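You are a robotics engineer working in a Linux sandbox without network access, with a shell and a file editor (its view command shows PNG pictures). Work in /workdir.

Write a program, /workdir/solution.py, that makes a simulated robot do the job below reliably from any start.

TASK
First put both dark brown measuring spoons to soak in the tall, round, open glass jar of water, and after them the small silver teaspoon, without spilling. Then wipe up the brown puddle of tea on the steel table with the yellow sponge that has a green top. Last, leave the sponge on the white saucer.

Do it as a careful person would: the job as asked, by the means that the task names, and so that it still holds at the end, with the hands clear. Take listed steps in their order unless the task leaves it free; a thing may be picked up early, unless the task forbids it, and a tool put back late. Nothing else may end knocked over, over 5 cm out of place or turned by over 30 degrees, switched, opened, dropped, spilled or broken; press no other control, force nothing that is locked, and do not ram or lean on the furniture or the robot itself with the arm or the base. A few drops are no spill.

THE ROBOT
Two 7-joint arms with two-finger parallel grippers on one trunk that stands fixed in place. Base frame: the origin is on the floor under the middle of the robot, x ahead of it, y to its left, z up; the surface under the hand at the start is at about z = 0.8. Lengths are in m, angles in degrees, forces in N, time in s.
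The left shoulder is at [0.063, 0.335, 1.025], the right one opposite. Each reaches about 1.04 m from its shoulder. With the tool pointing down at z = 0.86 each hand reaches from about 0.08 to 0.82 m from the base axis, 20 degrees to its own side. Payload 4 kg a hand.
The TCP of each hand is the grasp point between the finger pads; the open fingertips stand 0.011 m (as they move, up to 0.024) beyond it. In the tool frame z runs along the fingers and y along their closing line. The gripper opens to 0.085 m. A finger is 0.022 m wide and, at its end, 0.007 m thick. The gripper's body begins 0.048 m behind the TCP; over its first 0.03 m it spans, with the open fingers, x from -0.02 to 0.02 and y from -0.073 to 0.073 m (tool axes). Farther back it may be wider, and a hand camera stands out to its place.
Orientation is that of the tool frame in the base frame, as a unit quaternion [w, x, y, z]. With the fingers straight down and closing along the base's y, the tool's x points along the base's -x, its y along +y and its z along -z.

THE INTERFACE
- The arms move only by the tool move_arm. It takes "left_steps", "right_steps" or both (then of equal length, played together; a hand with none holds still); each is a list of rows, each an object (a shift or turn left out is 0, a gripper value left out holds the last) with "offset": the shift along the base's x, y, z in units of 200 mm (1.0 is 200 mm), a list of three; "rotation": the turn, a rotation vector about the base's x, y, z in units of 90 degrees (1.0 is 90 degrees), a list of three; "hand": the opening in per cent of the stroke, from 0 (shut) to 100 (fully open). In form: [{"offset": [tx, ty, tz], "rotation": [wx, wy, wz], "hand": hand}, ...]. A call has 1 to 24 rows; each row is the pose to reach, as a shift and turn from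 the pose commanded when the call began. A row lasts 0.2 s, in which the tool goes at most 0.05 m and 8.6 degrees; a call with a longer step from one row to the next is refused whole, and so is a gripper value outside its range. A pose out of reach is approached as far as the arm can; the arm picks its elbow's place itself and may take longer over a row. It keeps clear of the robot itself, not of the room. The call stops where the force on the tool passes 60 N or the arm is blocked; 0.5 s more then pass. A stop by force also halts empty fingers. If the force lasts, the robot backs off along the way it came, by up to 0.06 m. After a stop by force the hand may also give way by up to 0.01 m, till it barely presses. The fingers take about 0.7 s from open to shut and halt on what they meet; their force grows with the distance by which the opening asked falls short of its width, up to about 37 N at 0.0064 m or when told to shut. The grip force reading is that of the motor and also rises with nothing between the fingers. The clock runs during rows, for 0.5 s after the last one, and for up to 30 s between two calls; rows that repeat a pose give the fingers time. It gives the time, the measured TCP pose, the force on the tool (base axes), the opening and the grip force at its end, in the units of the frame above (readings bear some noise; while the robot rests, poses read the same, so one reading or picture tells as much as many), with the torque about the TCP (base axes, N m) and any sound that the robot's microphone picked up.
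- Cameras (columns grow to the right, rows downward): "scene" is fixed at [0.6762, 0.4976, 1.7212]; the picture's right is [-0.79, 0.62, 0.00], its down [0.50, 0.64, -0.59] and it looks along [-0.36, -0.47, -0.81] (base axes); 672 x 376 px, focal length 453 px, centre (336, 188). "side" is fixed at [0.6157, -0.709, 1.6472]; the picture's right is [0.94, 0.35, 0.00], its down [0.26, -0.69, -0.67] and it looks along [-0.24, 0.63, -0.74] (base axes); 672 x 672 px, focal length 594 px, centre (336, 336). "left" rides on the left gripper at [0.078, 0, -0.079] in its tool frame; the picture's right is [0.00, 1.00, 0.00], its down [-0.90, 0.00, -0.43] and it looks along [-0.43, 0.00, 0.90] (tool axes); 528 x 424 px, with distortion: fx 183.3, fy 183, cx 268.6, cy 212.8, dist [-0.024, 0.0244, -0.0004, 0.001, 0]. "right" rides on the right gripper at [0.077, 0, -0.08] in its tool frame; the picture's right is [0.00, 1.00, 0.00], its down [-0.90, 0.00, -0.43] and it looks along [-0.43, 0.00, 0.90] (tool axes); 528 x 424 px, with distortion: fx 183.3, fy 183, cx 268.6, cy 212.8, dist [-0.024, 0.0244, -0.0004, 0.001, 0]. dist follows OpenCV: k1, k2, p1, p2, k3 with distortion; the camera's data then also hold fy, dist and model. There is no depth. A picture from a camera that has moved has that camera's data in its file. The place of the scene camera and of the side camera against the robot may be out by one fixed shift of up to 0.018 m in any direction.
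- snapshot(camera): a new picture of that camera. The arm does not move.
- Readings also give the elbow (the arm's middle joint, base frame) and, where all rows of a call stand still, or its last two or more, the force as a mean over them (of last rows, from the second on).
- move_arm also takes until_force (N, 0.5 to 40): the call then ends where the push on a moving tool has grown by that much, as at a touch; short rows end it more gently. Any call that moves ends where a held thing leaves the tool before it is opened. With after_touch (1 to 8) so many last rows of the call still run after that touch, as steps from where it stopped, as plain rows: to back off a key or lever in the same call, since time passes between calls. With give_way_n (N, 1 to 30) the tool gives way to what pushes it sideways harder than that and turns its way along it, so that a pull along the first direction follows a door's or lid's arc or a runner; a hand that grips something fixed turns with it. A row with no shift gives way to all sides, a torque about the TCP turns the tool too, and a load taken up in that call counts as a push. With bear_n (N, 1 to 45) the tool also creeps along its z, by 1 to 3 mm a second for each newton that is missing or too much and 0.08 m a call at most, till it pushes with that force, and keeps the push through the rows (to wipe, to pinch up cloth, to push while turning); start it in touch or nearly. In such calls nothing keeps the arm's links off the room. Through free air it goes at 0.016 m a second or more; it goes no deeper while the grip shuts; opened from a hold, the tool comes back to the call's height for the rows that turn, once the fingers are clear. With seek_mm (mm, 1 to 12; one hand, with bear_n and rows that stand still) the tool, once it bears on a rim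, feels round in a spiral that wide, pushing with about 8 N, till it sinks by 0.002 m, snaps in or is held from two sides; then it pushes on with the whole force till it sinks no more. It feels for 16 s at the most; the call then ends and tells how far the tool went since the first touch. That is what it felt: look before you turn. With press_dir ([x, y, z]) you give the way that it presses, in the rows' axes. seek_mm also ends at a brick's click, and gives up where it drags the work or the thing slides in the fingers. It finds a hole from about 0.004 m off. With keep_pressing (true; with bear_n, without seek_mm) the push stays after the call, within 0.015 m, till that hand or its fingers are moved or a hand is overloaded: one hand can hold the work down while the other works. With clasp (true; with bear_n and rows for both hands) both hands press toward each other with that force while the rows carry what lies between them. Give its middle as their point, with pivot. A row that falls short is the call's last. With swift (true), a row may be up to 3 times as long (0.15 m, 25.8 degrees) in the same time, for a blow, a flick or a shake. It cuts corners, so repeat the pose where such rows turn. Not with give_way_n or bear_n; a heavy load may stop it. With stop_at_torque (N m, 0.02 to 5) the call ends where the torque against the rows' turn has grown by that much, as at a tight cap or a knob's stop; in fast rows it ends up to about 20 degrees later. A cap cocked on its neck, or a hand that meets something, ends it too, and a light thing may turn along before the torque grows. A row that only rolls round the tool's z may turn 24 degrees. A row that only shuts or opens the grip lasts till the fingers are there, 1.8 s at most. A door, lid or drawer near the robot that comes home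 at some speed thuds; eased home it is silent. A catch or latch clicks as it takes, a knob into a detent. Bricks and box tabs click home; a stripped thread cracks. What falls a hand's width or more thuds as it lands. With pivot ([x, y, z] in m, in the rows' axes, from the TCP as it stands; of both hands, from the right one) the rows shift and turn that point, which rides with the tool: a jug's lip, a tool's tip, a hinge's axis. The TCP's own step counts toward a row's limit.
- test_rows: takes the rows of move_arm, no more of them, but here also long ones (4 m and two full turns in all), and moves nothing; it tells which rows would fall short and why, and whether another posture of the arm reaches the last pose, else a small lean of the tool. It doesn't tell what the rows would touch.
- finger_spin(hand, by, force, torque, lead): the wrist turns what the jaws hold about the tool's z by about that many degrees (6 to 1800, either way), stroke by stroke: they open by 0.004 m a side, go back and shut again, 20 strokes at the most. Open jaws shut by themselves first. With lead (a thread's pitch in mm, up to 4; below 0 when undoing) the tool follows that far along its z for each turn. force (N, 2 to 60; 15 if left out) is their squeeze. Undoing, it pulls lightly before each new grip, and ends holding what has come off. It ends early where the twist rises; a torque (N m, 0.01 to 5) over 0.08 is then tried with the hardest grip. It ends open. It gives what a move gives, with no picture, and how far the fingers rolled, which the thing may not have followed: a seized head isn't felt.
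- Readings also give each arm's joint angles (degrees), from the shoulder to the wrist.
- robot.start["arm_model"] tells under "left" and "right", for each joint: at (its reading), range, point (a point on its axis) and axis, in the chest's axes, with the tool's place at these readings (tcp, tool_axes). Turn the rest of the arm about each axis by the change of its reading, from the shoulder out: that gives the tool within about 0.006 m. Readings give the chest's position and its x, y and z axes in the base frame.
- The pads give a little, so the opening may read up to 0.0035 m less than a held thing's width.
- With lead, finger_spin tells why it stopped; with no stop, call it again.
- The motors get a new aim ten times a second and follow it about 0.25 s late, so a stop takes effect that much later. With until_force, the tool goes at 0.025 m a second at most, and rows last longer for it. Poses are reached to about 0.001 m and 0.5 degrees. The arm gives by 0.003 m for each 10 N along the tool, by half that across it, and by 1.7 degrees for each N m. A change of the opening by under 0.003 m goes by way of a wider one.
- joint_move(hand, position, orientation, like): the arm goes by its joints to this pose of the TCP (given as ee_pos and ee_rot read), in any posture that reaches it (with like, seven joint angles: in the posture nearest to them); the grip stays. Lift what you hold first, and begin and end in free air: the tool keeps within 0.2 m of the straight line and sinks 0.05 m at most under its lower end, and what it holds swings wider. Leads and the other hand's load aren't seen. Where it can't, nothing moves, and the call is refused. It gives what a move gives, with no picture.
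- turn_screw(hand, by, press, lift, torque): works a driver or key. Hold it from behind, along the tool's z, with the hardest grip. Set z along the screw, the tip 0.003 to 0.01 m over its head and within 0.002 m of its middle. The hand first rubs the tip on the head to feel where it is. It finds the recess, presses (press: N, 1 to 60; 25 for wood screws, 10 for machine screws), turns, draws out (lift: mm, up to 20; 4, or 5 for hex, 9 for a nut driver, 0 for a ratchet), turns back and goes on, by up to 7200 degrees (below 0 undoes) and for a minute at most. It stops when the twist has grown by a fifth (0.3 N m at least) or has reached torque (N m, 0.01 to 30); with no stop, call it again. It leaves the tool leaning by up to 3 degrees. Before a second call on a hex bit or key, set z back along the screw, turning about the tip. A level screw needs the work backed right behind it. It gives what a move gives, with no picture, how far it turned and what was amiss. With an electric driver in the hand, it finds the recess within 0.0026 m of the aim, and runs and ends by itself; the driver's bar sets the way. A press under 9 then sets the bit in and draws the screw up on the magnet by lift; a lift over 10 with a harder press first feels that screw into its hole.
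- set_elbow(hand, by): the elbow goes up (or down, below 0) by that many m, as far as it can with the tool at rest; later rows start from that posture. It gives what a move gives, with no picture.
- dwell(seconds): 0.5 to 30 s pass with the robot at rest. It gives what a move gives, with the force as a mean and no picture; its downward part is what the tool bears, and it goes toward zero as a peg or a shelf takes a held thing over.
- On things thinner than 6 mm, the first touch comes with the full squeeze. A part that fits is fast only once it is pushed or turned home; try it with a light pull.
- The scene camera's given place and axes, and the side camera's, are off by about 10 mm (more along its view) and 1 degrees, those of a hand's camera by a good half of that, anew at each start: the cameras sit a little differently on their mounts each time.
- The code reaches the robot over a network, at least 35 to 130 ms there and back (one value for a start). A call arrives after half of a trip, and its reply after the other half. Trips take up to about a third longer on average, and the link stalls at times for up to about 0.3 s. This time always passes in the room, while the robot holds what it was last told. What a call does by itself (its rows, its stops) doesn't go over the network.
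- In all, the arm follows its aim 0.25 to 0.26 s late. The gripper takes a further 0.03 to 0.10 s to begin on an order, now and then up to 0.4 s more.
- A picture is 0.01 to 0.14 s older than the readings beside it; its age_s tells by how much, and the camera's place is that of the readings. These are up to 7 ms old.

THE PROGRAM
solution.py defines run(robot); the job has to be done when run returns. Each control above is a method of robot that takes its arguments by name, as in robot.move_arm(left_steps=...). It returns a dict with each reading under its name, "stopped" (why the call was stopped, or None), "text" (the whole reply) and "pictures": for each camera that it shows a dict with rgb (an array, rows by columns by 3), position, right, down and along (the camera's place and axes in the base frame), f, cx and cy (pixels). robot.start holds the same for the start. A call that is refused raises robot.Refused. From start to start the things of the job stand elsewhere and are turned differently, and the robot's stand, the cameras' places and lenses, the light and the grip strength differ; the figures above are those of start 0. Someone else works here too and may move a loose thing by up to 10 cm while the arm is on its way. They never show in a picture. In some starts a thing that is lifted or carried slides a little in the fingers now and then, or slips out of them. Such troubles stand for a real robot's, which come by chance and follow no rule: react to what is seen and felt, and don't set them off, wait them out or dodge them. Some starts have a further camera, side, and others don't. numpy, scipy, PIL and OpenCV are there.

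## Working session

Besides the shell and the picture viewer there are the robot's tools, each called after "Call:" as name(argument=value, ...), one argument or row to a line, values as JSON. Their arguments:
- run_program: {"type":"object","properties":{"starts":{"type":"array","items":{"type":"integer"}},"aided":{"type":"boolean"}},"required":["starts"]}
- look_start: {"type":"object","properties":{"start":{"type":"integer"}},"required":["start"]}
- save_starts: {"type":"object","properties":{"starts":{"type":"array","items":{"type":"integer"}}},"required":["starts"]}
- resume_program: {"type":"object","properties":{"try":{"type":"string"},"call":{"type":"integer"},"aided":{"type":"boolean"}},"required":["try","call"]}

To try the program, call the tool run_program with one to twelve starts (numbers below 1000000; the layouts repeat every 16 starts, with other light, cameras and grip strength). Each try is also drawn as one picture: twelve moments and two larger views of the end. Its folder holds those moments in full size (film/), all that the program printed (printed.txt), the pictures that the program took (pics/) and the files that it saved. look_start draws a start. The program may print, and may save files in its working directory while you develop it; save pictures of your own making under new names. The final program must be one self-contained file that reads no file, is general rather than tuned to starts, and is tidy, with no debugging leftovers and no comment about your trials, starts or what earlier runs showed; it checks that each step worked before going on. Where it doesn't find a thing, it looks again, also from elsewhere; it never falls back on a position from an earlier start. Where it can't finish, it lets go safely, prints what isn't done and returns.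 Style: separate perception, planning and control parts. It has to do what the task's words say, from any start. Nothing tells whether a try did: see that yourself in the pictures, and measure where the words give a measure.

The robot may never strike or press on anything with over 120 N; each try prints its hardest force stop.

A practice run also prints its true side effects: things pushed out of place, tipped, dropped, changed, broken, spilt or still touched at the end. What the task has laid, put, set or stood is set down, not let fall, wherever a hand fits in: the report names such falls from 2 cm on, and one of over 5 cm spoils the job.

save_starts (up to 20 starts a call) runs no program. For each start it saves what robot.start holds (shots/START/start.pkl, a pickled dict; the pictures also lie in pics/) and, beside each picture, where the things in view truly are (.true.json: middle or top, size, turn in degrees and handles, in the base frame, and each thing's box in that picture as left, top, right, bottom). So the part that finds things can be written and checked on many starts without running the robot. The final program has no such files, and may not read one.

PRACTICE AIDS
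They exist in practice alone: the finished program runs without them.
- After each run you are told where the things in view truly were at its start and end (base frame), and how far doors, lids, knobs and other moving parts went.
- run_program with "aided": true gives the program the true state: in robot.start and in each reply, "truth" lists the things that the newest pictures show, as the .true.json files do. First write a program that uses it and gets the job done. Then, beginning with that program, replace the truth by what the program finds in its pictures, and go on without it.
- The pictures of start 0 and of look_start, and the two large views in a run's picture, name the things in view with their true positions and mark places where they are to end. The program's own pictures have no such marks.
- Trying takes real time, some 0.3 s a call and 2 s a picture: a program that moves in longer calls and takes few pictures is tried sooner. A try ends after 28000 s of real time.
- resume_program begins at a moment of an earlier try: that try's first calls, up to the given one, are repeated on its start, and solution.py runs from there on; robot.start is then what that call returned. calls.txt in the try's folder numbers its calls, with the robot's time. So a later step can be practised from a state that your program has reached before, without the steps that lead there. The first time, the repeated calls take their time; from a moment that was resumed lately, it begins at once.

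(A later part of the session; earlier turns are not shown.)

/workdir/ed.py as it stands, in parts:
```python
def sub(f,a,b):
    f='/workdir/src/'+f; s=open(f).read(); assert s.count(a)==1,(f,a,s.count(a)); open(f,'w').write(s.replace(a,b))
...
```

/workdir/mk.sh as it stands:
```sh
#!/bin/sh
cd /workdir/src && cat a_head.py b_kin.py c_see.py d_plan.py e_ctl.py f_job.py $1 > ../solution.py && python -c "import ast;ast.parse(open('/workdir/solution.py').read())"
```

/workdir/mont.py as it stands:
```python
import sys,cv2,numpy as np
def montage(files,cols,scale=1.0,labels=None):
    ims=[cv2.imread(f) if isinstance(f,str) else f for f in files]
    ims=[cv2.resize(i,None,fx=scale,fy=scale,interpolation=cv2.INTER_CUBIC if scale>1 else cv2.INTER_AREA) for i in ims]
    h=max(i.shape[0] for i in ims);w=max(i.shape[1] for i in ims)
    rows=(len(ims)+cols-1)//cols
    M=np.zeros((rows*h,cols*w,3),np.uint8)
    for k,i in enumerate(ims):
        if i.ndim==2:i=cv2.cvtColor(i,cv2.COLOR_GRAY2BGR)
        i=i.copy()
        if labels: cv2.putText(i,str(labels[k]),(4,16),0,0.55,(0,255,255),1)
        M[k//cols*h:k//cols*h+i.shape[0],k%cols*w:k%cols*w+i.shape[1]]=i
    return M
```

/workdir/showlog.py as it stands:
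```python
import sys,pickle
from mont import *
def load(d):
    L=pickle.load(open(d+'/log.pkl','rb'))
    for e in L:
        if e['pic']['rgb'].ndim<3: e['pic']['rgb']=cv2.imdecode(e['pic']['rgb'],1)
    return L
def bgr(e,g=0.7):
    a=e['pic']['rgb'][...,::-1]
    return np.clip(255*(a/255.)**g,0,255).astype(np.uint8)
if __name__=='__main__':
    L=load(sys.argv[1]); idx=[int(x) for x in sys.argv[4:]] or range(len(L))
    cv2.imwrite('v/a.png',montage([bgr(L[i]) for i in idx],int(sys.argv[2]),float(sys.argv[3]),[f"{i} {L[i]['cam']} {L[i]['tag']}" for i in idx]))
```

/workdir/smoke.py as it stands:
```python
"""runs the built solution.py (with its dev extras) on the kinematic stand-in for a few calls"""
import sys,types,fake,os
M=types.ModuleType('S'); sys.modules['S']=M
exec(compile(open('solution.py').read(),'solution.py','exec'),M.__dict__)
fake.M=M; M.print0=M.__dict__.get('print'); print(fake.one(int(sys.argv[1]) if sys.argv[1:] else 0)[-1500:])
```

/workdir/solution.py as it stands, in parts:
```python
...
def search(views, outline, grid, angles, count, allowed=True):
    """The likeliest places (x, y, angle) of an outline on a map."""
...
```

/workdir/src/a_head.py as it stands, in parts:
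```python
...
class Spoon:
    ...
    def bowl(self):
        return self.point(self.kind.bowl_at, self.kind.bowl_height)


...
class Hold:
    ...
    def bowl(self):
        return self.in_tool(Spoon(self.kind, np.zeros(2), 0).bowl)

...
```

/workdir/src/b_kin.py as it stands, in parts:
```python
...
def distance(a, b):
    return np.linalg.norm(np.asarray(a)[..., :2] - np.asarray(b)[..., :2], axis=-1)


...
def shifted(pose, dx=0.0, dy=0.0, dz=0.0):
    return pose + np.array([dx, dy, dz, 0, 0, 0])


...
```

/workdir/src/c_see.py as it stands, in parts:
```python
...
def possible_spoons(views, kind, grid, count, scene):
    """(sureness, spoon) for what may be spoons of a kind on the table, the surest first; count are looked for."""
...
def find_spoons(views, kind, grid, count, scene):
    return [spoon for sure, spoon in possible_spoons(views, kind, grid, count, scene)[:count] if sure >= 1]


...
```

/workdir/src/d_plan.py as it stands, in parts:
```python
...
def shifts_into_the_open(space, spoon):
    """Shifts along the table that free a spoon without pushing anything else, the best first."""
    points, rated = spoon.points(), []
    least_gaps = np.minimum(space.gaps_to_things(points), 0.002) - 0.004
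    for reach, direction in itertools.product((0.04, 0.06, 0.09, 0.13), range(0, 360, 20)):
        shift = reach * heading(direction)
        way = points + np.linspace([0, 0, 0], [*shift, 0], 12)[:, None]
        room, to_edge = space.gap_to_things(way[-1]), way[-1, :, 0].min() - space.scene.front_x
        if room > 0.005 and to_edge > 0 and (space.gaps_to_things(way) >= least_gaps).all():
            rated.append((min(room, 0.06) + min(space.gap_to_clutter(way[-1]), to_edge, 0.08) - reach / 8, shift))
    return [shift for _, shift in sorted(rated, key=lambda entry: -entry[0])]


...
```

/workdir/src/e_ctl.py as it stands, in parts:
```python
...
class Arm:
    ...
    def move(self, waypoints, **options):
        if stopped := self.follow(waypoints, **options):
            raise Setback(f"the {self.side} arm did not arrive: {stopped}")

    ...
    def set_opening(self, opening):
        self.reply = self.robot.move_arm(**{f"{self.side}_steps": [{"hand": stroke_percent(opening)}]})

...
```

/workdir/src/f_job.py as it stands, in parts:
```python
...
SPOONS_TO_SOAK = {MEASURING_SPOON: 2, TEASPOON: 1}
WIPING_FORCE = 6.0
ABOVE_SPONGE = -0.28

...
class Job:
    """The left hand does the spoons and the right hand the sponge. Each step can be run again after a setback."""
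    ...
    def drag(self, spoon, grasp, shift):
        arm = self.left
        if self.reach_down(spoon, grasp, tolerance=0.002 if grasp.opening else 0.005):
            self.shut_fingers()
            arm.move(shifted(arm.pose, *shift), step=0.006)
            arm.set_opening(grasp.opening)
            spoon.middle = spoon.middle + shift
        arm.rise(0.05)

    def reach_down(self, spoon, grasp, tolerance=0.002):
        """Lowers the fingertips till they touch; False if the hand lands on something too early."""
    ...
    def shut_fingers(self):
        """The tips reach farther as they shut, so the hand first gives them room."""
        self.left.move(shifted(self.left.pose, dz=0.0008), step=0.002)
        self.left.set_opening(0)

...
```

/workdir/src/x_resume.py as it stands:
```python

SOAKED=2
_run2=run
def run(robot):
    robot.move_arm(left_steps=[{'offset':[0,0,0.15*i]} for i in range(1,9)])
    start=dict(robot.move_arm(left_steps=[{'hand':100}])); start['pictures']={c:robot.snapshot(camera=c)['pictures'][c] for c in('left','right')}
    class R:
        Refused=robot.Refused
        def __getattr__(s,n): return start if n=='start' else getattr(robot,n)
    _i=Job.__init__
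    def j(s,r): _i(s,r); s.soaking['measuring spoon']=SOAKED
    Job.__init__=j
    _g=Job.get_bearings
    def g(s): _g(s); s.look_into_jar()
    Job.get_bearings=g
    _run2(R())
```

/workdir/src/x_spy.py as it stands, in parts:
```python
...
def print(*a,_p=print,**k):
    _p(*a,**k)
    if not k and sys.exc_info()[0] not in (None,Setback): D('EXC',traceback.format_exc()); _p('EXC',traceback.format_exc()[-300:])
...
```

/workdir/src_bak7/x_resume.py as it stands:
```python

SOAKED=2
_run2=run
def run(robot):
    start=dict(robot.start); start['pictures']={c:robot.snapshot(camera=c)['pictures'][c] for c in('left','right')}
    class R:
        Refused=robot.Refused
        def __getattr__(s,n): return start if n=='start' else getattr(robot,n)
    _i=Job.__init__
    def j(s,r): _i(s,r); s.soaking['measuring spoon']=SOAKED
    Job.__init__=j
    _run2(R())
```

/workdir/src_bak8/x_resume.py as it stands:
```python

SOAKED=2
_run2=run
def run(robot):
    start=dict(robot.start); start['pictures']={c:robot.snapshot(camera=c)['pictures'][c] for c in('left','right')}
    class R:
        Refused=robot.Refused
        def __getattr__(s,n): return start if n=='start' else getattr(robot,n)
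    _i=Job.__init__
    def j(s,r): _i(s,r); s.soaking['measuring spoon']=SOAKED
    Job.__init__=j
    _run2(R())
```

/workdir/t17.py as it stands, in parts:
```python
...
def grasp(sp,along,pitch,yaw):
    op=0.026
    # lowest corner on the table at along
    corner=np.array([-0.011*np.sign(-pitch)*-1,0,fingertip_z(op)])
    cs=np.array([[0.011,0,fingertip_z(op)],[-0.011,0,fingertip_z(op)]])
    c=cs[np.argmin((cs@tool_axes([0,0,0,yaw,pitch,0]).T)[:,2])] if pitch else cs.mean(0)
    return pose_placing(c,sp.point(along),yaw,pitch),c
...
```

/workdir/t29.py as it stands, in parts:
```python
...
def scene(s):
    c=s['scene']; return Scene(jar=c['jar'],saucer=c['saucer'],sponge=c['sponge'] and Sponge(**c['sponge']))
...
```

```bash
cd /workdir; python showlog.py 029_start76 2 1 63 64 65 66 2>&1 | tail -2
```

```text
                  ~~~~^^^^^^^^^^^^^^^^^^^
FileNotFoundError: [Errno 2] No such file or directory: '029_start76/log.pkl'
```

View /workdir/v/a.png

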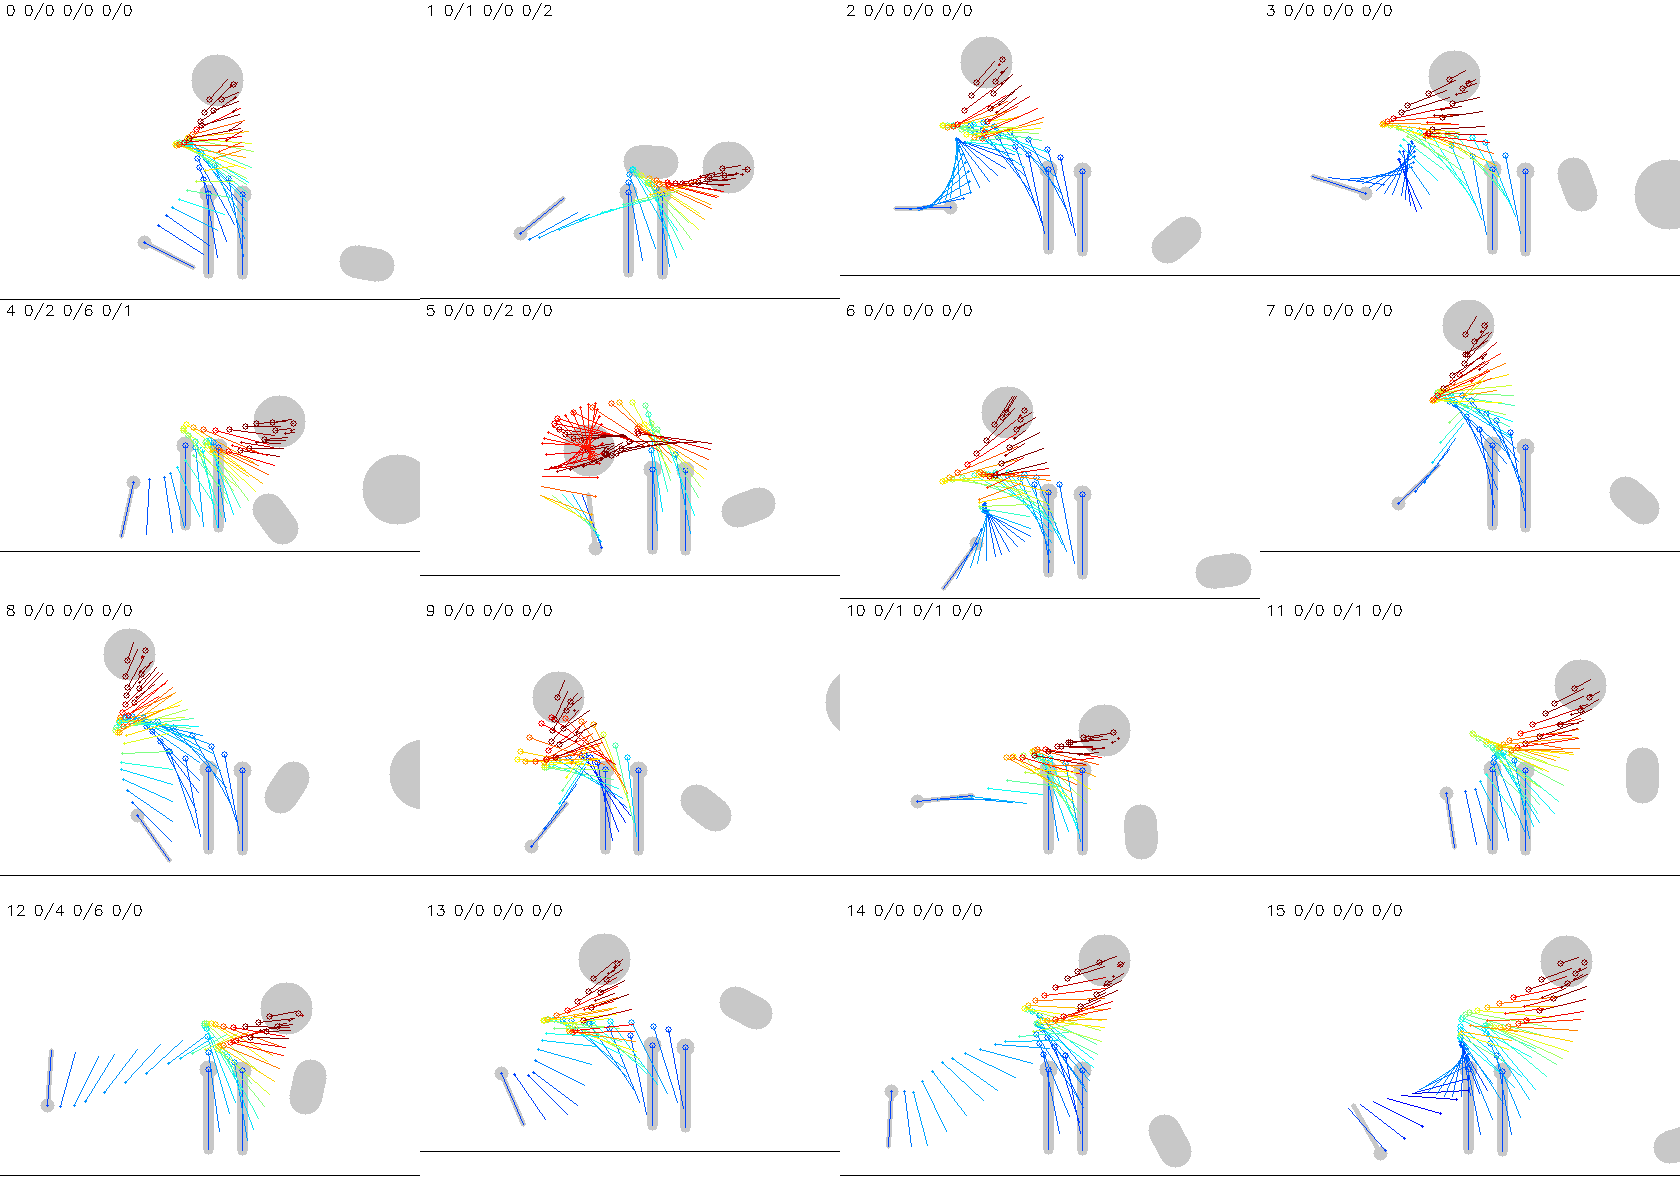

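```bash
cd /workdir; cp -r src src_bak9; cat > /tmp/e1.py <<'EOF'
import sys; sys.path.insert(0,'/workdir')
from ed import *
sub('f_job.py','''        arm = self.left
        if self.reach_down(spoon, grasp, tolerance=0.002 if grasp.opening else 0.005):
            self.shut_fingers()
            arm.move(shifted(arm.pose, *shift), step=0.006)
            arm.set_opening(grasp.opening)
            spoon.middle = spoon.middle + shift
''','''        """Open fingers pinch the handle; shut ones bear lightly on the hollow of the bowl."""
        arm = self.left
        if self.reach_down(spoon, grasp, tolerance=0.002 if grasp.opening else 0.006):
            if grasp.opening:
                self.shut_fingers()
                arm.move(shifted(arm.pose, *shift), step=0.006)
                arm.set_opening(grasp.opening)
            else:
                arm.move(shifted(arm.pose, *shift), step=0.004, bear_n=DRAGGING_FORCE, press_dir=[0, 0, -1])
            spoon.middle = spoon.middle + shift
''')
sub('f_job.py','WIPING_FORCE = 6.0\n','DRAGGING_FORCE, WIPING_FORCE = 3.5, 6.0\n')
sub('c_see.py','''    return [spoon for sure, spoon in possible_spoons(views, kind, grid, count, scene)[:count] if sure >= 1]
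''','''    """The spoons that show for sure, and those that show faintly just where one is known to lie."""
    def known(spoon):
        return any(max(distance(spoon.end, other.end), distance(spoon.bowl, other.bowl)) < 0.008 for other in scene.spoons)

    return [spoon for sure, spoon in possible_spoons(views, kind, grid, count, scene)[:count] if sure >= 1 or known(spoon)]
''')
EOF
cat ed.py; cd src; python /tmp/e1.py; cd ..; cat >> src/x_resume.py <<'EOF'

_p=Job.persist
Job.persist=lambda s,step,tries: True if step.__name__ in('wipe_up','leave_sponge_on_saucer') else _p(s,step,min(tries,2))
EOF
./mk.sh "x_spy.py x_resume.py"; diff src_bak9/f_job.py src/f_job.py | head -40
```

```text
def sub(f,a,b):
    f='/workdir/src/'+f; s=open(f).read(); assert s.count(a)==1,(f,a,s.count(a)); open(f,'w').write(s.replace(a,b))
def between(f,a,b,new):
    f='/workdir/src/'+f; s=open(f).read(); assert s.count(a)==1,(f,a,s.count(a)); i=s.index(a); j=s.index(b,i+1) if b else len(s); open(f,'w').write(s[:i]+new+s[j:])
8c8
< WIPING_FORCE = 6.0
---
> DRAGGING_FORCE, WIPING_FORCE = 3.5, 6.0
222a223
>         """Open fingers pinch the handle; shut ones bear lightly on the hollow of the bowl."""
224,227c225,231
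<         if self.reach_down(spoon, grasp, tolerance=0.002 if grasp.opening else 0.005):
<             self.shut_fingers()
<             arm.move(shifted(arm.pose, *shift), step=0.006)
<             arm.set_opening(grasp.opening)
---
>         if self.reach_down(spoon, grasp, tolerance=0.002 if grasp.opening else 0.006):
>             if grasp.opening:
>                 self.shut_fingers()
>                 arm.move(shifted(arm.pose, *shift), step=0.006)
>                 arm.set_opening(grasp.opening)
>             else:
>                 arm.move(shifted(arm.pose, *shift), step=0.004, bear_n=DRAGGING_FORCE, press_dir=[0, 0, -1])
```

Call:
resume_program(
  try="027_start76",
  call=94,
  aided=true,
)

```text
start 76: the program ran to its end; ended at 344 s after 74 calls; force stops 0; side effects: none; picture: runs/030_start76/film.png
truly, at the start (base frame, m): measuring spoon middle [0.423, 0.199, 0.803], turned 0.0 degrees; glass storage jar middle [0.628, 0.034, 0.882], turned 119.0 degrees; measuring spoon middle [0.42, 0.128, 0.803], turned 0.0 degrees; teaspoon middle [0.469, 0.539, 0.807], turned 176.0 degrees; sponge middle [0.46, -0.012, 0.816]; saucer middle [0.523, -0.381, 0.81], turned -146.0 degrees
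truly, at the end (base frame, m): measuring spoon middle [0.635, 0.025, 0.886], turned 104.0 degrees; glass storage jar middle [0.628, 0.034, 0.882], turned 119.0 degrees; measuring spoon middle [0.617, 0.032, 0.895], turned -75.0 degrees; teaspoon middle [0.513, 0.585, 0.807], turned 171.0 degrees; sponge middle [0.46, -0.012, 0.816]; saucer middle [0.523, -0.381, 0.81], turned -146.0 degrees; soaking tub middle [0.457, 0.705, 0.847], turned -89.0 degrees; rock sugar tub middle [0.7, -0.56, 0.835], turned -87.0 degrees
truly, parts that move: front handle of the first large storage box turns from 0 (shut) to 95 (open) degrees: 0 at the start, 0 to 0 on the way, 0 at the end; front handle of the herb box turns from 0 (shut) to 95 (open) degrees: 0 at the start, 0 to 0 on the way, 0 at the end
Setback: the jar is not found.
Setback: the jar is not found.
Setback: the jar is not found.
Setback: the jar is not found.
Not done: find the things; put all the spoons to soak.
t 344.3
```

```bash
cd /workdir; sed -n '/^def search/,/^def pad_outline/p;/^def circle_outline/,/^def sponge_in_fingers/p' src/c_see.py; grep -v truth runs/030_start76/dbg.txt | grep "find_\|SETB" | cut -c1-200 | head -12; cat t33.py
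```

```text
def search(views, outline, grid, angles, count, allowed=True):
    """The likeliest places (x, y, angle) of an outline on a map."""
    parts = [outline.part == part for part in np.unique(outline.part)]
    reach = int(np.linalg.norm(outline.points[:, :2], axis=1).max() / CELL) + 2
    shape = [fft.next_fast_len(size + reach, real=True) for size in grid.shape[:2]]
    spectra = []
    for part in parts:
        flat = [view.from_above(grid, outline.points[part, 2].mean()) for view in views]
        total = sum(outline.cue.edges(light)[1] * (shown & allowed)[..., None] for light, shown in flat)
        total = total / np.sqrt(np.maximum(sum(shown for _, shown in flat), 1))[..., None]
        spectra.append(fft.rfft2(np.moveaxis(np.float32(total), 2, 0), shape))
    best, best_angle = np.full(grid.shape[:2], -np.inf), np.zeros(grid.shape[:2])
    for angle in angles:
        turned = outline.at((0, 0, angle))
        weights = outline.cue.weights(turned.tangents[:, 1::-1] * [1, -1])
        columns, rows = -np.round(turned.points[:, :2] / CELL).astype(int).T
        kernels = np.zeros((len(parts), weights.shape[1], *shape), np.float32)
        for kernel, part in zip(kernels, parts):
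            np.add.at(kernel, (slice(None), rows[part], columns[part]), weights[part].T / part.sum())
        matches = fft.irfft2((fft.rfft2(kernels) * spectra).sum(1), shape)[:, :grid.shape[0], :grid.shape[1]]
        score = matches.mean(0) + matches.min(0)
        best_angle[score > best] = angle
        best = np.maximum(best, score)
    peaks = np.argwhere(best == ndimage.maximum_filter(best, 9))
    peaks = peaks[np.argsort(-best[tuple(peaks.T)])[:count]]
    return [np.array([*grid[row, column], best_angle[row, column]]) for row, column in peaks]


def climb(score, start, steps):
    """The nearest maximum of a score; steps gives the size of each value's first changes."""
    start, steps = np.asarray(start, float), np.asarray(steps, float)
    simplex = np.vstack([np.zeros(len(steps)), np.eye(len(steps))])
    result = optimize.minimize(lambda change: -score(start + change * steps), simplex[0], method="Nelder-Mead",
                               options={"initial_simplex": simplex, "xatol": 0.03, "fatol": 1e-3})
    return start + result.x * steps


def fit_to_edges(model, start, spread, reaches):
    """The values that lay a model on the pictures' edges; model(values) lists (view, outline, weight)."""
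    def misfit(change, values, edges):
        values = values + change * spread
        offsets = [weight * ((view.project(outline.points) - pixels) * normals).sum(1)
                   for (view, outline, weight), (pixels, normals) in zip(model(values), edges)]
        return np.concatenate([*offsets, (values - start) / spread])

    values = start
    for reach in reaches:
        edges = [outline.nearest_edges(view, reach) for view, outline, _ in model(values)]
        fit = optimize.least_squares(misfit, np.zeros(len(start)), loss="soft_l1", args=(values, edges), max_nfev=8)
        values = values + fit.x * spread
    return values


def refine(views, outline, place):
    """The best place (x, y, angle) near a rough one."""
    steps = np.linspace(-0.004, 0.004, 5)
    places = place + np.array(list(itertools.product(steps, steps, (-5, -2.5, 0, 2.5, 5))))
    start = places[outline.at(places).score(views).argmax()]
    return climb(lambda place: outline.at(place).score(views), start, [0.001, 0.001, 1])


def locate(views, outline, grid, least, angles=(0,), count=1, allowed=True, likely=()):
    """(quality, place) of up to count places where each part of the outline scores well enough, best first."""
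    rough = [*likely, *search(views, outline, grid, angles, count + 2, allowed)]
    places = [refine(views, outline, place) for place in rough]
    found = []
    for quality, place in sorted(((outline.at(place).part_scores(views).min(), place) for place in places),
                                 key=lambda entry: -entry[0]):
        if quality >= least and all(distance(place, other) > 0.015 for _, other in found):
            found.append((quality, place))
    return found[:count]


# ======================================================================================
# Perception: the cameras' mounts
# ======================================================================================

def pad_outline():
def circle_outline(radius, z, cue):
    return Outline.of([ellipse([0, 0, z], radius, radius, 40, first, first + 180) for first in (0, 180)], cue)


def sponge_outline(bottom_z):
    corners = np.array([[x * SPONGE_LENGTH / 2, y * SPONGE_WIDTH / 2, bottom_z + SPONGE_HEIGHT]
                        for x, y in ((-1, -1), (1, -1), (1, 1), (-1, 1), (-1, -1))])
    return Outline.of([np.linspace(a, b, 21)[2:-2] for a, b in itertools.pairwise(corners)], GREEN, [0, 1, 0, 1])


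SPOON_OUTLINES = {kind: spoon_outline(kind) for kind in (MEASURING_SPOON, FACE_DOWN_SPOON, TEASPOON)}
LYING_OUTLINES = {**SPOON_OUTLINES, TEASPOON: SPOON_OUTLINES[TEASPOON].with_margin(0.012)}
WATER_OUTLINE = circle_outline(0.0473, WATER_Z, WATER_BLUE)
SAUCER_OUTLINE = circle_outline(SAUCER_RADIUS, TABLE_Z + SAUCER_HEIGHT, CONTRAST)
SPONGE_OUTLINES = {bottom_z: sponge_outline(bottom_z) for bottom_z in (TABLE_Z, SAUCER_BED_Z)}
TABLE_GRID = ground_grid((0.15, -0.68), (0.95, 0.68))
ALL_ANGLES = np.arange(0, 360, 5)


def find_landmarks(views):
    """The plainest things on the table, as (outline, place); they show up even through roughly known cameras."""
    wanted = ((SPOON_OUTLINES[MEASURING_SPOON], ALL_ANGLES, 2), (SAUCER_OUTLINE, (0,), 1))
    return [(outline, place) for outline, angles, count in wanted
            for _, place in locate(views, outline, TABLE_GRID, 0.4, angles, count)]


def find_jar(views, grid, last_place):
    """The glass hardly shows, but the water's surface does; less of it will do where the jar was last seen."""
    rated = [(quality + 0.18 * (last_place is not None and distance(place, last_place) < 0.01), place[:2])
             for quality, place in locate(views, WATER_OUTLINE, grid, 0.2, count=2)]
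    return best_of(entry for entry in rated if entry[0] > 0.43)


def find_saucer(views, grid):
    return next((place[:2] for _, place in locate(views, SAUCER_OUTLINE, grid, 0.6)), None)


def find_sponge(views, grid, saucer):
    """The sponge, on the table or on the saucer."""
    def at_likely_height(sponge):
        return sponge.raised == (saucer is not None and distance(sponge.middle, saucer) < SAUCER_RADIUS + 0.015)

    found = [(quality, Sponge(place[:2], place[2], bottom_z)) for bottom_z, outline in SPONGE_OUTLINES.items()
             for quality, place in locate(views, outline, grid, 0.4, np.arange(0, 180, 9))]
    return best_of((quality + at_likely_height(sponge), sponge) for quality, sponge in found)


def sponge_in_fingers(view):
    find_landmarks [[outline, [ 0.5269 -0.3802 -2.5672]]] (3.3s)
    find_jar None (0.9s)
    find_saucer [ 0.5237 -0.3816] (1.1s)
    find_sponge Sponge(middle=array([ 0.4606, -0.0114]), angle=np.float64(167.09786462507492), bottom_z=0.8) (1.8s)
    find_puddle (749, 2) mean [ 0.639  -0.1264] (0.3s)
SETBACK the jar is not found
    find_jar None (0.6s)
    find_saucer [ 0.5227 -0.3833] (0.9s)
    find_sponge Sponge(middle=array([ 0.4604, -0.0133]), angle=np.float64(167.20403722737728), bottom_z=0.8) (1.1s)
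    find_landmarks [[outline, [ 0.5211 -0.3821 0.858 ]]] (2.6s)
    find_jar None (0.7s)
    find_saucer [ 0.5227 -0.38 ] (0.9s)
"""the stuck spoons of the drop tests"""
import fake,pickle,numpy as np,time,sys
M=fake.M
K={'measuring spoon':M.MEASURING_SPOON,'measuring spoon down':M.FACE_DOWN_SPOON,'teaspoon':M.TEASPOON}
def scene(e):
    s=e['scene']; sc=M.Scene(jar=s['jar'],saucer=s['saucer'],puddle=s['puddle'],open_ground=s['open_ground'])
    sc.spoons=[M.Spoon(K[x['kind']],x['middle'],x['angle']) for x in s['spoons']]
    if s['sponge']: sc.sponge=M.Sponge(**s['sponge'])
    return sc
other=np.array([M.shoulder('right'),[0.15,-0.35,1.43],[0.45,-0.42,1.44],[0.45,-0.42,1.13]])
if __name__=='__main__':
  for run in ('024_start58','024_start60','024_start65','021_start51'):
    L=pickle.load(open(f'runs/{run}/log.pkl','rb'))
    idx=[i for i,e in enumerate(L) if e['tag']=='look_at_spoon' and i+1<len(L) and L[i+1]['tag']=='sweep']
    for i in idx[:1]+idx[-2:]:
        sc=scene(L[i+1]); print(run,i,'jar',sc.jar,[(t['name'][:5],t['centre'],t['yaw'],t['tilt']) for t in L[i]['truth'] if 'spoon' in t['name']])
        for sp in sc.spoons:
            space=M.Space(sc,'left',other,None,(sp,)); t=time.process_time()
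            g=M.spoon_grasp(space,sp); d=M.plan_drag(space,sp)
            print('   ',sp.kind.name,sp.kind.bowl_depth>0,sp.place,'gap %.3f'%space.gap_to_things(sp.points()),'grasp',g and g.pose[3:],'drag',d,'%.1fs'%(time.process_time()-t))
```

```bash
cd /workdir; sed -i "s/s.soaking\['measuring spoon'\]=SOAKED/s.soaking['measuring spoon']=SOAKED; s.scene.jar=np.array([0.628,0.034])/" src/x_resume.py; ./mk.sh "x_spy.py x_resume.py"
```

```text
(no output)
```

Call:
resume_program(
  try="027_start76",
  call=94,
  aided=true,
)

```text
start 76: the program ran to its end; ended at 455 s after 122 calls; force stops 0; side effects: none; picture: runs/031_start76/film.png
truly, at the start (base frame, m): measuring spoon middle [0.423, 0.199, 0.803], turned 0.0 degrees; glass storage jar middle [0.628, 0.034, 0.882], turned 119.0 degrees; measuring spoon middle [0.42, 0.128, 0.803], turned 0.0 degrees; teaspoon middle [0.469, 0.539, 0.807], turned 176.0 degrees; sponge middle [0.46, -0.012, 0.816]; saucer middle [0.523, -0.381, 0.81], turned -146.0 degrees
truly, at the end (base frame, m): measuring spoon middle [0.633, 0.025, 0.886], turned 103.0 degrees; glass storage jar middle [0.628, 0.034, 0.882], turned 119.0 degrees; measuring spoon middle [0.623, 0.032, 0.895], turned -77.0 degrees; teaspoon middle [0.614, 0.024, 0.873], turned 147.0 degrees; sponge middle [0.46, -0.012, 0.816]; saucer middle [0.523, -0.381, 0.81], turned -146.0 degrees; soaking tub middle [0.457, 0.705, 0.847], turned -89.0 degrees; rock sugar tub middle [0.7, -0.56, 0.835], turned -87.0 degrees
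truly, parts that move: front handle of the first large storage box turns from 0 (shut) to 95 (open) degrees: 0 at the start, 0 to 0 on the way, 0 at the end; front handle of the herb box turns from 0 (shut) to 95 (open) degrees: 0 at the start, 0 to 0 on the way, 0 at the end
Setback: the left arm did not arrive: what it held slipped out.
The job is done.
t 455.2
```

```bash
cd /workdir; grep -v "truth\|possible_sp\| pic \|sweep \|park \|look_at_spoon" runs/031_start76/dbg.txt | cut -c1-190 | sed -n '8,75p'
```

```text
    find_jar [0.6289 0.0336] (0.1s)
    find_standing [[[-0.008 -0.028 0.821] [-0.024 0.04 0.976]], [[-0. 0.028 0.843 ] [ 0.012 -0.048 0.9946]]] (1.2s)
    find_spoons [teaspoon[  0.512    0.5856 169.3431]] (0.5s)
    spoon_grasp Grasp(pose=array([ 0.5257, 0.583 , 0.8235, 349.3431, 0. , 0. ]), opening=np.float64(0.023933333333333334)) (0.0s)
   262.6 reach_down     l  9   p[0.5251, 0.5838, 0.8927] q[-10, 40, 33, 83, -23, 64, -122] F[-0.7, -0.5, -0.1] w0.0236 g0.1  
   264.4 reach_down     l 15 U p[0.5261, 0.5837, 0.8778] q[-10, 41, 32, 84, -24, 62, -122] F[-0.7, -0.2, 1.0] w0.0236 g0.2 stopped in row 6 (left hand): the force on the tool changed by as m
   266.2 pick_spoon     l  6   p[0.5277, 0.5836, 0.9285] q[-9, 38, 34, 79, -22, 69, -124] F[-0.5, -1.4, 0.0] w0.0236 g0.0  
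    find_spoons [teaspoon[  0.5125   0.5863 169.7601]] (0.5s)
    spoon_grasp None (0.1s)
    spoon_grasp Grasp(pose=array([ 0.5023, 0.5499, 0.8251, 349.7601, 10. , 0. ]), opening=np.float64(0.023933333333333334)) (0.0s)
    plan_drag [Grasp(pose=array([ 0.4674, 0.5887, 0.831 , 105. , 15. , 0. ]), opening=0.0), [-0.02 -0.0346]] (1.3s)
   276.8 reach_down     l 17   p[0.4986, 0.5478, 1.0302] q[-25, 32, 1, 67, 2, 89, 15] F[-0.3, 0.8, 0.4] w0.0 g34.9  
   280.8 reach_down     l 17   p[0.4675, 0.5865, 0.8986] q[-32, 32, -14, 96, 28, 55, 79] F[0.6, 0.9, -0.3] w0.0 g34.8  
   282.0 reach_down     l  3   p[0.4677, 0.59, 0.9019] q[-32, 31, -14, 96, 27, 55, 80] F[-0.2, 0.2, -0.9] w0.0 g35.3  
   285.9 reach_down     l 16 U p[0.4666, 0.5885, 0.8368] q[-31, 37, -12, 100, 31, 46, 75] F[-0.5, 0.3, -0.1] w0.0 g35.2  
   288.6 reach_down     l 13 U p[0.4681, 0.5887, 0.831] q[-30, 38, -11, 100, 31, 45, 74] F[0.1, 0.3, 0.4] w0.0 g36.0 stopped in row 11 (left hand): the force on the tool changed by as much a
   291.9 drag           l 13 BP p[0.4479, 0.5545, 0.8312] q[-27, 35, -10, 107, 32, 43, 69] F[0.5, 0.5, 2.0] w0.0 g33.9  
   293.7 drag           l  6   p[0.4477, 0.5551, 0.8806] q[-29, 30, -13, 104, 28, 50, 74] F[-0.6, -0.1, 0.7] w0.0 g35.5  
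    find_spoons [teaspoon[  0.4914   0.5506 172.3801]] (0.4s)
    spoon_grasp Grasp(pose=array([ 0.5053, 0.5488, 0.8233, 340.3801, 0. , 0. ]), opening=np.float64(0.02860957769007382)) (0.0s)
   306.7 reach_down     l  5   p[0.5057, 0.5494, 0.8946] q[-3, 37, 38, 90, -25, 61, -113] F[-0.9, 0.4, 0.3] w0.0285 g0.1  
   307.9 reach_down     l  3   p[0.5055, 0.5484, 0.8921] q[-3, 37, 38, 91, -25, 61, -113] F[-1.1, 0.3, 0.6] w0.0285 g0.0  
   311.5 reach_down     l 15 U p[0.505, 0.5494, 0.8284] q[-5, 43, 35, 95, -29, 52, -109] F[0.2, -0.5, -0.1] w0.0285 g0.1  
   313.4 reach_down     l 13 U p[0.5052, 0.5494, 0.826] q[-5, 43, 35, 95, -30, 52, -109] F[0.5, -0.5, 0.3] w0.0285 g0.0 stopped in row 6 (left hand): the force on the tool changed by as much
   315.2 pick_spoon     l  6   p[0.5048, 0.549, 0.8756] q[-3, 38, 38, 92, -26, 59, -112] F[0.2, 0.2, -0.1] w0.0285 g0.0  
    find_spoons [teaspoon[  0.4918   0.5508 172.2652]] (0.5s)
    spoon_grasp Grasp(pose=array([ 0.5046, 0.5459, 0.8261, 340.2652, 0. , 8. ]), opening=np.float64(0.02860957769007382)) (0.0s)
   322.2 reach_down     l  8   p[0.5053, 0.5477, 0.8959] q[4, 35, 41, 97, -22, 52, -116] F[0.5, 0.3, 0.1] w0.0285 g0.1  
   323.4 reach_down     l  3   p[0.5042, 0.5454, 0.8969] q[5, 34, 42, 98, -22, 51, -117] F[0.2, 0.0, -0.1] w0.0285 g0.1  
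   327.2 reach_down     l 16 U p[0.5043, 0.5454, 0.8317] q[2, 40, 38, 102, -27, 42, -113] F[0.2, 0.4, 0.1] w0.0285 g0.0  
   329.7 reach_down     l 13 U p[0.5053, 0.5465, 0.8263] q[2, 40, 37, 102, -27, 41, -113] F[0.0, 0.4, -0.1] w0.0285 g0.0 stopped in row 9 (left hand): the force on the tool changed by as muc
   330.9 shut_fingers   l  3   p[0.5047, 0.5456, 0.8269] q[2, 40, 37, 102, -27, 41, -113] F[0.4, -1.1, -0.2] w0.0285 g0.0  
   332.2 shut_fingers   l  1   p[0.505, 0.5454, 0.8276] q[2, 40, 37, 101, -27, 42, -113] F[0.5, -0.4, 1.3] w0.0027 g38.4  
    plan_dip Dip(release=array([ 0.6558, 0.0553, 0.9886, 270. , 91.4816, 0. ]), spot=array([0.028, 0.004]), bowl_z=np.float64(0.9275780067137267)) (0.5s)
   336.8 carry_spoon    l  6   p[0.5048, 0.5454, 0.8796] q[4, 36, 41, 98, -24, 49, -116] F[0.0, 0.4, -0.1] w0.0001 g34.0  
SETBACK the left arm did not arrive: what it held slipped out
   337.7 clear_hands    l  5   p[0.5045, 0.5454, 0.8793] q[4, 36, 41, 98, -23, 49, -116] F[-0.5, 0.3, -0.1] w0.0001 g35.8 stopped in row 2 (left hand): the held thing left the tool; the comm
SETBACK the left arm did not arrive: stopped in row 2 (left hand): the held thing left the tool; the commanded pose is now the measured one
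    find_jar [0.6283 0.0347] (0.6s)
    find_saucer [ 0.5231 -0.3824] (0.9s)
    find_sponge Sponge(middle=array([ 0.4596, -0.0123]), angle=np.float64(166.5924157664609), bottom_z=0.8) (1.2s)
   381.2 look_into_jar  l 12   p[0.5752, 0.0633, 1.0907] q[27, 40, -2, 40, 1, 100, -28] F[-0.3, 0.0, 1.2] w0.0852 g0.1  
   382.8 look_into_jar  l  4   p[0.5344, 0.006, 1.0895] q[33, 39, -2, 43, 2, 99, -35] F[0.8, 0.2, -0.8] w0.0852 g0.0  
    find_jar [0.6285 0.0342] (0.1s)
    find_standing [[[-0.004 -0.028 0.821 ] [-0.024 0.04 0.9755]], [[-0. 0.028 0.843 ] [ 0.012 -0.044 0.9965]]] (1.3s)
    find_spoons [teaspoon[  0.5157   0.5242 170.7357]] (0.5s)
    spoon_grasp Grasp(pose=array([ 0.5295, 0.522 , 0.8235, 350.7357, 0. , 0. ]), opening=np.float64(0.023933333333333334)) (0.0s)
   397.4 reach_down     l 11   p[0.5285, 0.5217, 0.8945] q[0, 38, 37, 88, -25, 62, -127] F[-0.4, 1.0, 0.0] w0.0244 g0.0  
   401.2 reach_down     l 16 U p[0.5309, 0.5236, 0.8279] q[-2, 44, 34, 92, -29, 54, -124] F[0.1, 0.3, 0.4] w0.0244 g0.0  
   403.6 reach_down     l 12 U p[0.5302, 0.5224, 0.8238] q[-2, 44, 34, 92, -29, 53, -124] F[-0.2, 0.1, 0.2] w0.0244 g0.0 stopped in row 9 (left hand): the force on the tool changed by as muc
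    still_there True (0.0s)
   405.0 shut_fingers   l  3   p[0.5302, 0.5224, 0.8238] q[-2, 44, 34, 92, -29, 53, -124] F[0.5, -0.1, 0.0] w0.0244 g0.1  
   406.1 shut_fingers   l  1   p[0.5301, 0.5222, 0.8242] q[-2, 44, 34, 93, -29, 52, -124] F[-0.4, -0.3, 0.9] w0.0075 g42.8  
    plan_dip Dip(release=array([ 0.5859, 0.0438, 0.9812, 320. , 91.5255, 0. ]), spot=array([-0.0312, 0.0001]), bowl_z=np.float64(0.9200658039780972)) (0.5s)
   410.5 carry_spoon    l  6   p[0.5297, 0.5218, 0.8803] q[0, 39, 37, 89, -26, 60, -127] F[-0.4, -1.2, -0.2] w0.0075 g42.7  
   413.9 carry_spoon    l 14   p[0.5623, 0.2218, 0.959] q[23, 27, 24, 91, -22, 58, -121] F[0.5, 0.6, -0.2] w0.0075 g43.4  
   417.6 carry_spoon    l 14   p[0.5845, 0.0431, 1.0954] q[18, 30, 2, 133, -156, 76, -7] F[0.2, -0.8, 0.8] w0.0075 g42.9  
   418.8 carry_spoon    l  3   p[0.5866, 0.0443, 1.0948] q[18, 31, 2, 133, -156, 77, -7] F[0.0, 0.0, -1.0] w0.0075 g42.8  
   422.2 dip_spoon      r 10   p[0.4935, -0.1368, 1.1201] q[38, 23, 24, 65, -9, 94, -31] F[0.3, 0.0, -0.6] w0.0852 g0.1  
    still_there True (0.0s)
    find_hold hold bowl[0.062  0.0023 0.0145] end[-0.0556 -0.0023  0.0209] ang 93.1 (0.3s)
   426.3 dip_spoon      l 14 U p[0.5863, 0.0437, 1.0384] q[18, 41, 2, 134, -156, 88, -3] F[0.1, -0.1, -0.1] w0.0075 g42.8  
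   429.7 dip_spoon      l 14 U p[0.5856, 0.0437, 0.9822] q[18, 51, 1, 134, -157, 96, 1] F[0.3, 0.0, -0.3] w0.0075 g42.9  
    still_there True (0.0s)
   430.9 dip_spoon      l  1   p[0.5855, 0.0436, 0.9821] q[18, 51, 1, 134, -157, 96, 1] F[0.3, 0.0, -0.5] w0.0168 g0.1  
   433.1 dip_spoon      l  8   p[0.5857, 0.0434, 1.0625] q[17, 36, 0, 134, -157, 82, -4] F[0.3, -0.4, 0.6] w0.0168 g0.0  
   442.9 look_into_jar  l 15   p[0.5757, 0.0653, 1.0834] q[26, 35, 20, 56, -30, 90, -95] F[-0.9, -0.1, 0.6] w0.0168 g0.0  
   446.5 look_into_jar  l 15   p[0.567, 0.0849, 1.0905] q[29, 36, 9, 47, -5, 97, -23] F[0.4, 0.4, -0.3] w0.0168 g0.0  
```

```bash
cd /workdir; python - <<'EOF'
from ed import *
sub('d_plan.py','to_edge, 0.08) - reach / 8','to_edge, 0.1) - reach / 8')
EOF
./mk.sh; wc solution.py; awk 'length>125{print FILENAME": "FNR": "length}' solution.py; python - <<'EOF'
import ast,re,collections
src=open('/workdir/solution.py').read(); t=ast.parse(src)
defs=[]
for n in ast.walk(t):
    if isinstance(n,(ast.FunctionDef,ast.ClassDef)): defs.append(n.name)
for n in t.body:
    if isinstance(n,ast.Assign):
        for x in n.targets: defs+= [y.id for y in ast.walk(x) if isinstance(y,ast.Name)]
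    if isinstance(n,(ast.Import,ast.ImportFrom)): defs+=[(a.asname or a.name) for a in n.names]
use=collections.Counter()
for n in ast.walk(t):
    if isinstance(n,ast.Name) and isinstance(n.ctx,ast.Load): use[n.id]+=1
    if isinstance(n,ast.Attribute): use[n.attr]+=1
print('unused',[d for d in defs if not use[d] and not d.startswith('__')])
for f in ast.walk(t):
    if isinstance(f,ast.FunctionDef):
        st={n.id for n in ast.walk(f) if isinstance(n,ast.Name) and isinstance(n.ctx,ast.Store)}|{a.arg for a in f.args.args}
        ld={n.id for n in ast.walk(f) if isinstance(n,ast.Name) and isinstance(n.ctx,ast.Load)}
        u=st-ld-{'_','self'}
        if u: print(f.name,u)
print([l for l in src.splitlines() if re.search(r'print\(|open\(|trial|start \d|debug|TODO|truth',l)])
EOF
timeout 500 python smoke.py 2>&1 | tail -3
```

```text
 2026 11338 98521 solution.py
solution.py: 224: 128
solution.py: 565: 128
solution.py: 1336: 129
solution.py: 1510: 128
unused ['run']
['    trials = itertools.product(np.arange(-40, 31, 2.0), np.arange(-0.018, 0.013, 0.002), [0], [-twist, 0, twist], [0])', '    slip = fit_to_edges(lambda slip: [(view, outline(slip), 2.0)], np.array(max(trials, key=match)),', 'def shifts_into_the_open(space, spoon):', '    for shift in shifts_into_the_open(space, spoon)[:20]:', '                print(f"Setback: {setback}.")', '    print("Not done: " + "; ".join(not_done) + "." if not_done else "The job is done.")']
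  dip [  0.661   0.167   0.99  330.     91.525   0.   ] bz 0.929 0.6s
  carry over 0.012 max 0.012 end -0.244 mean+ 0.000 n 30 top 1.11 2.2s
  The job is done.
```

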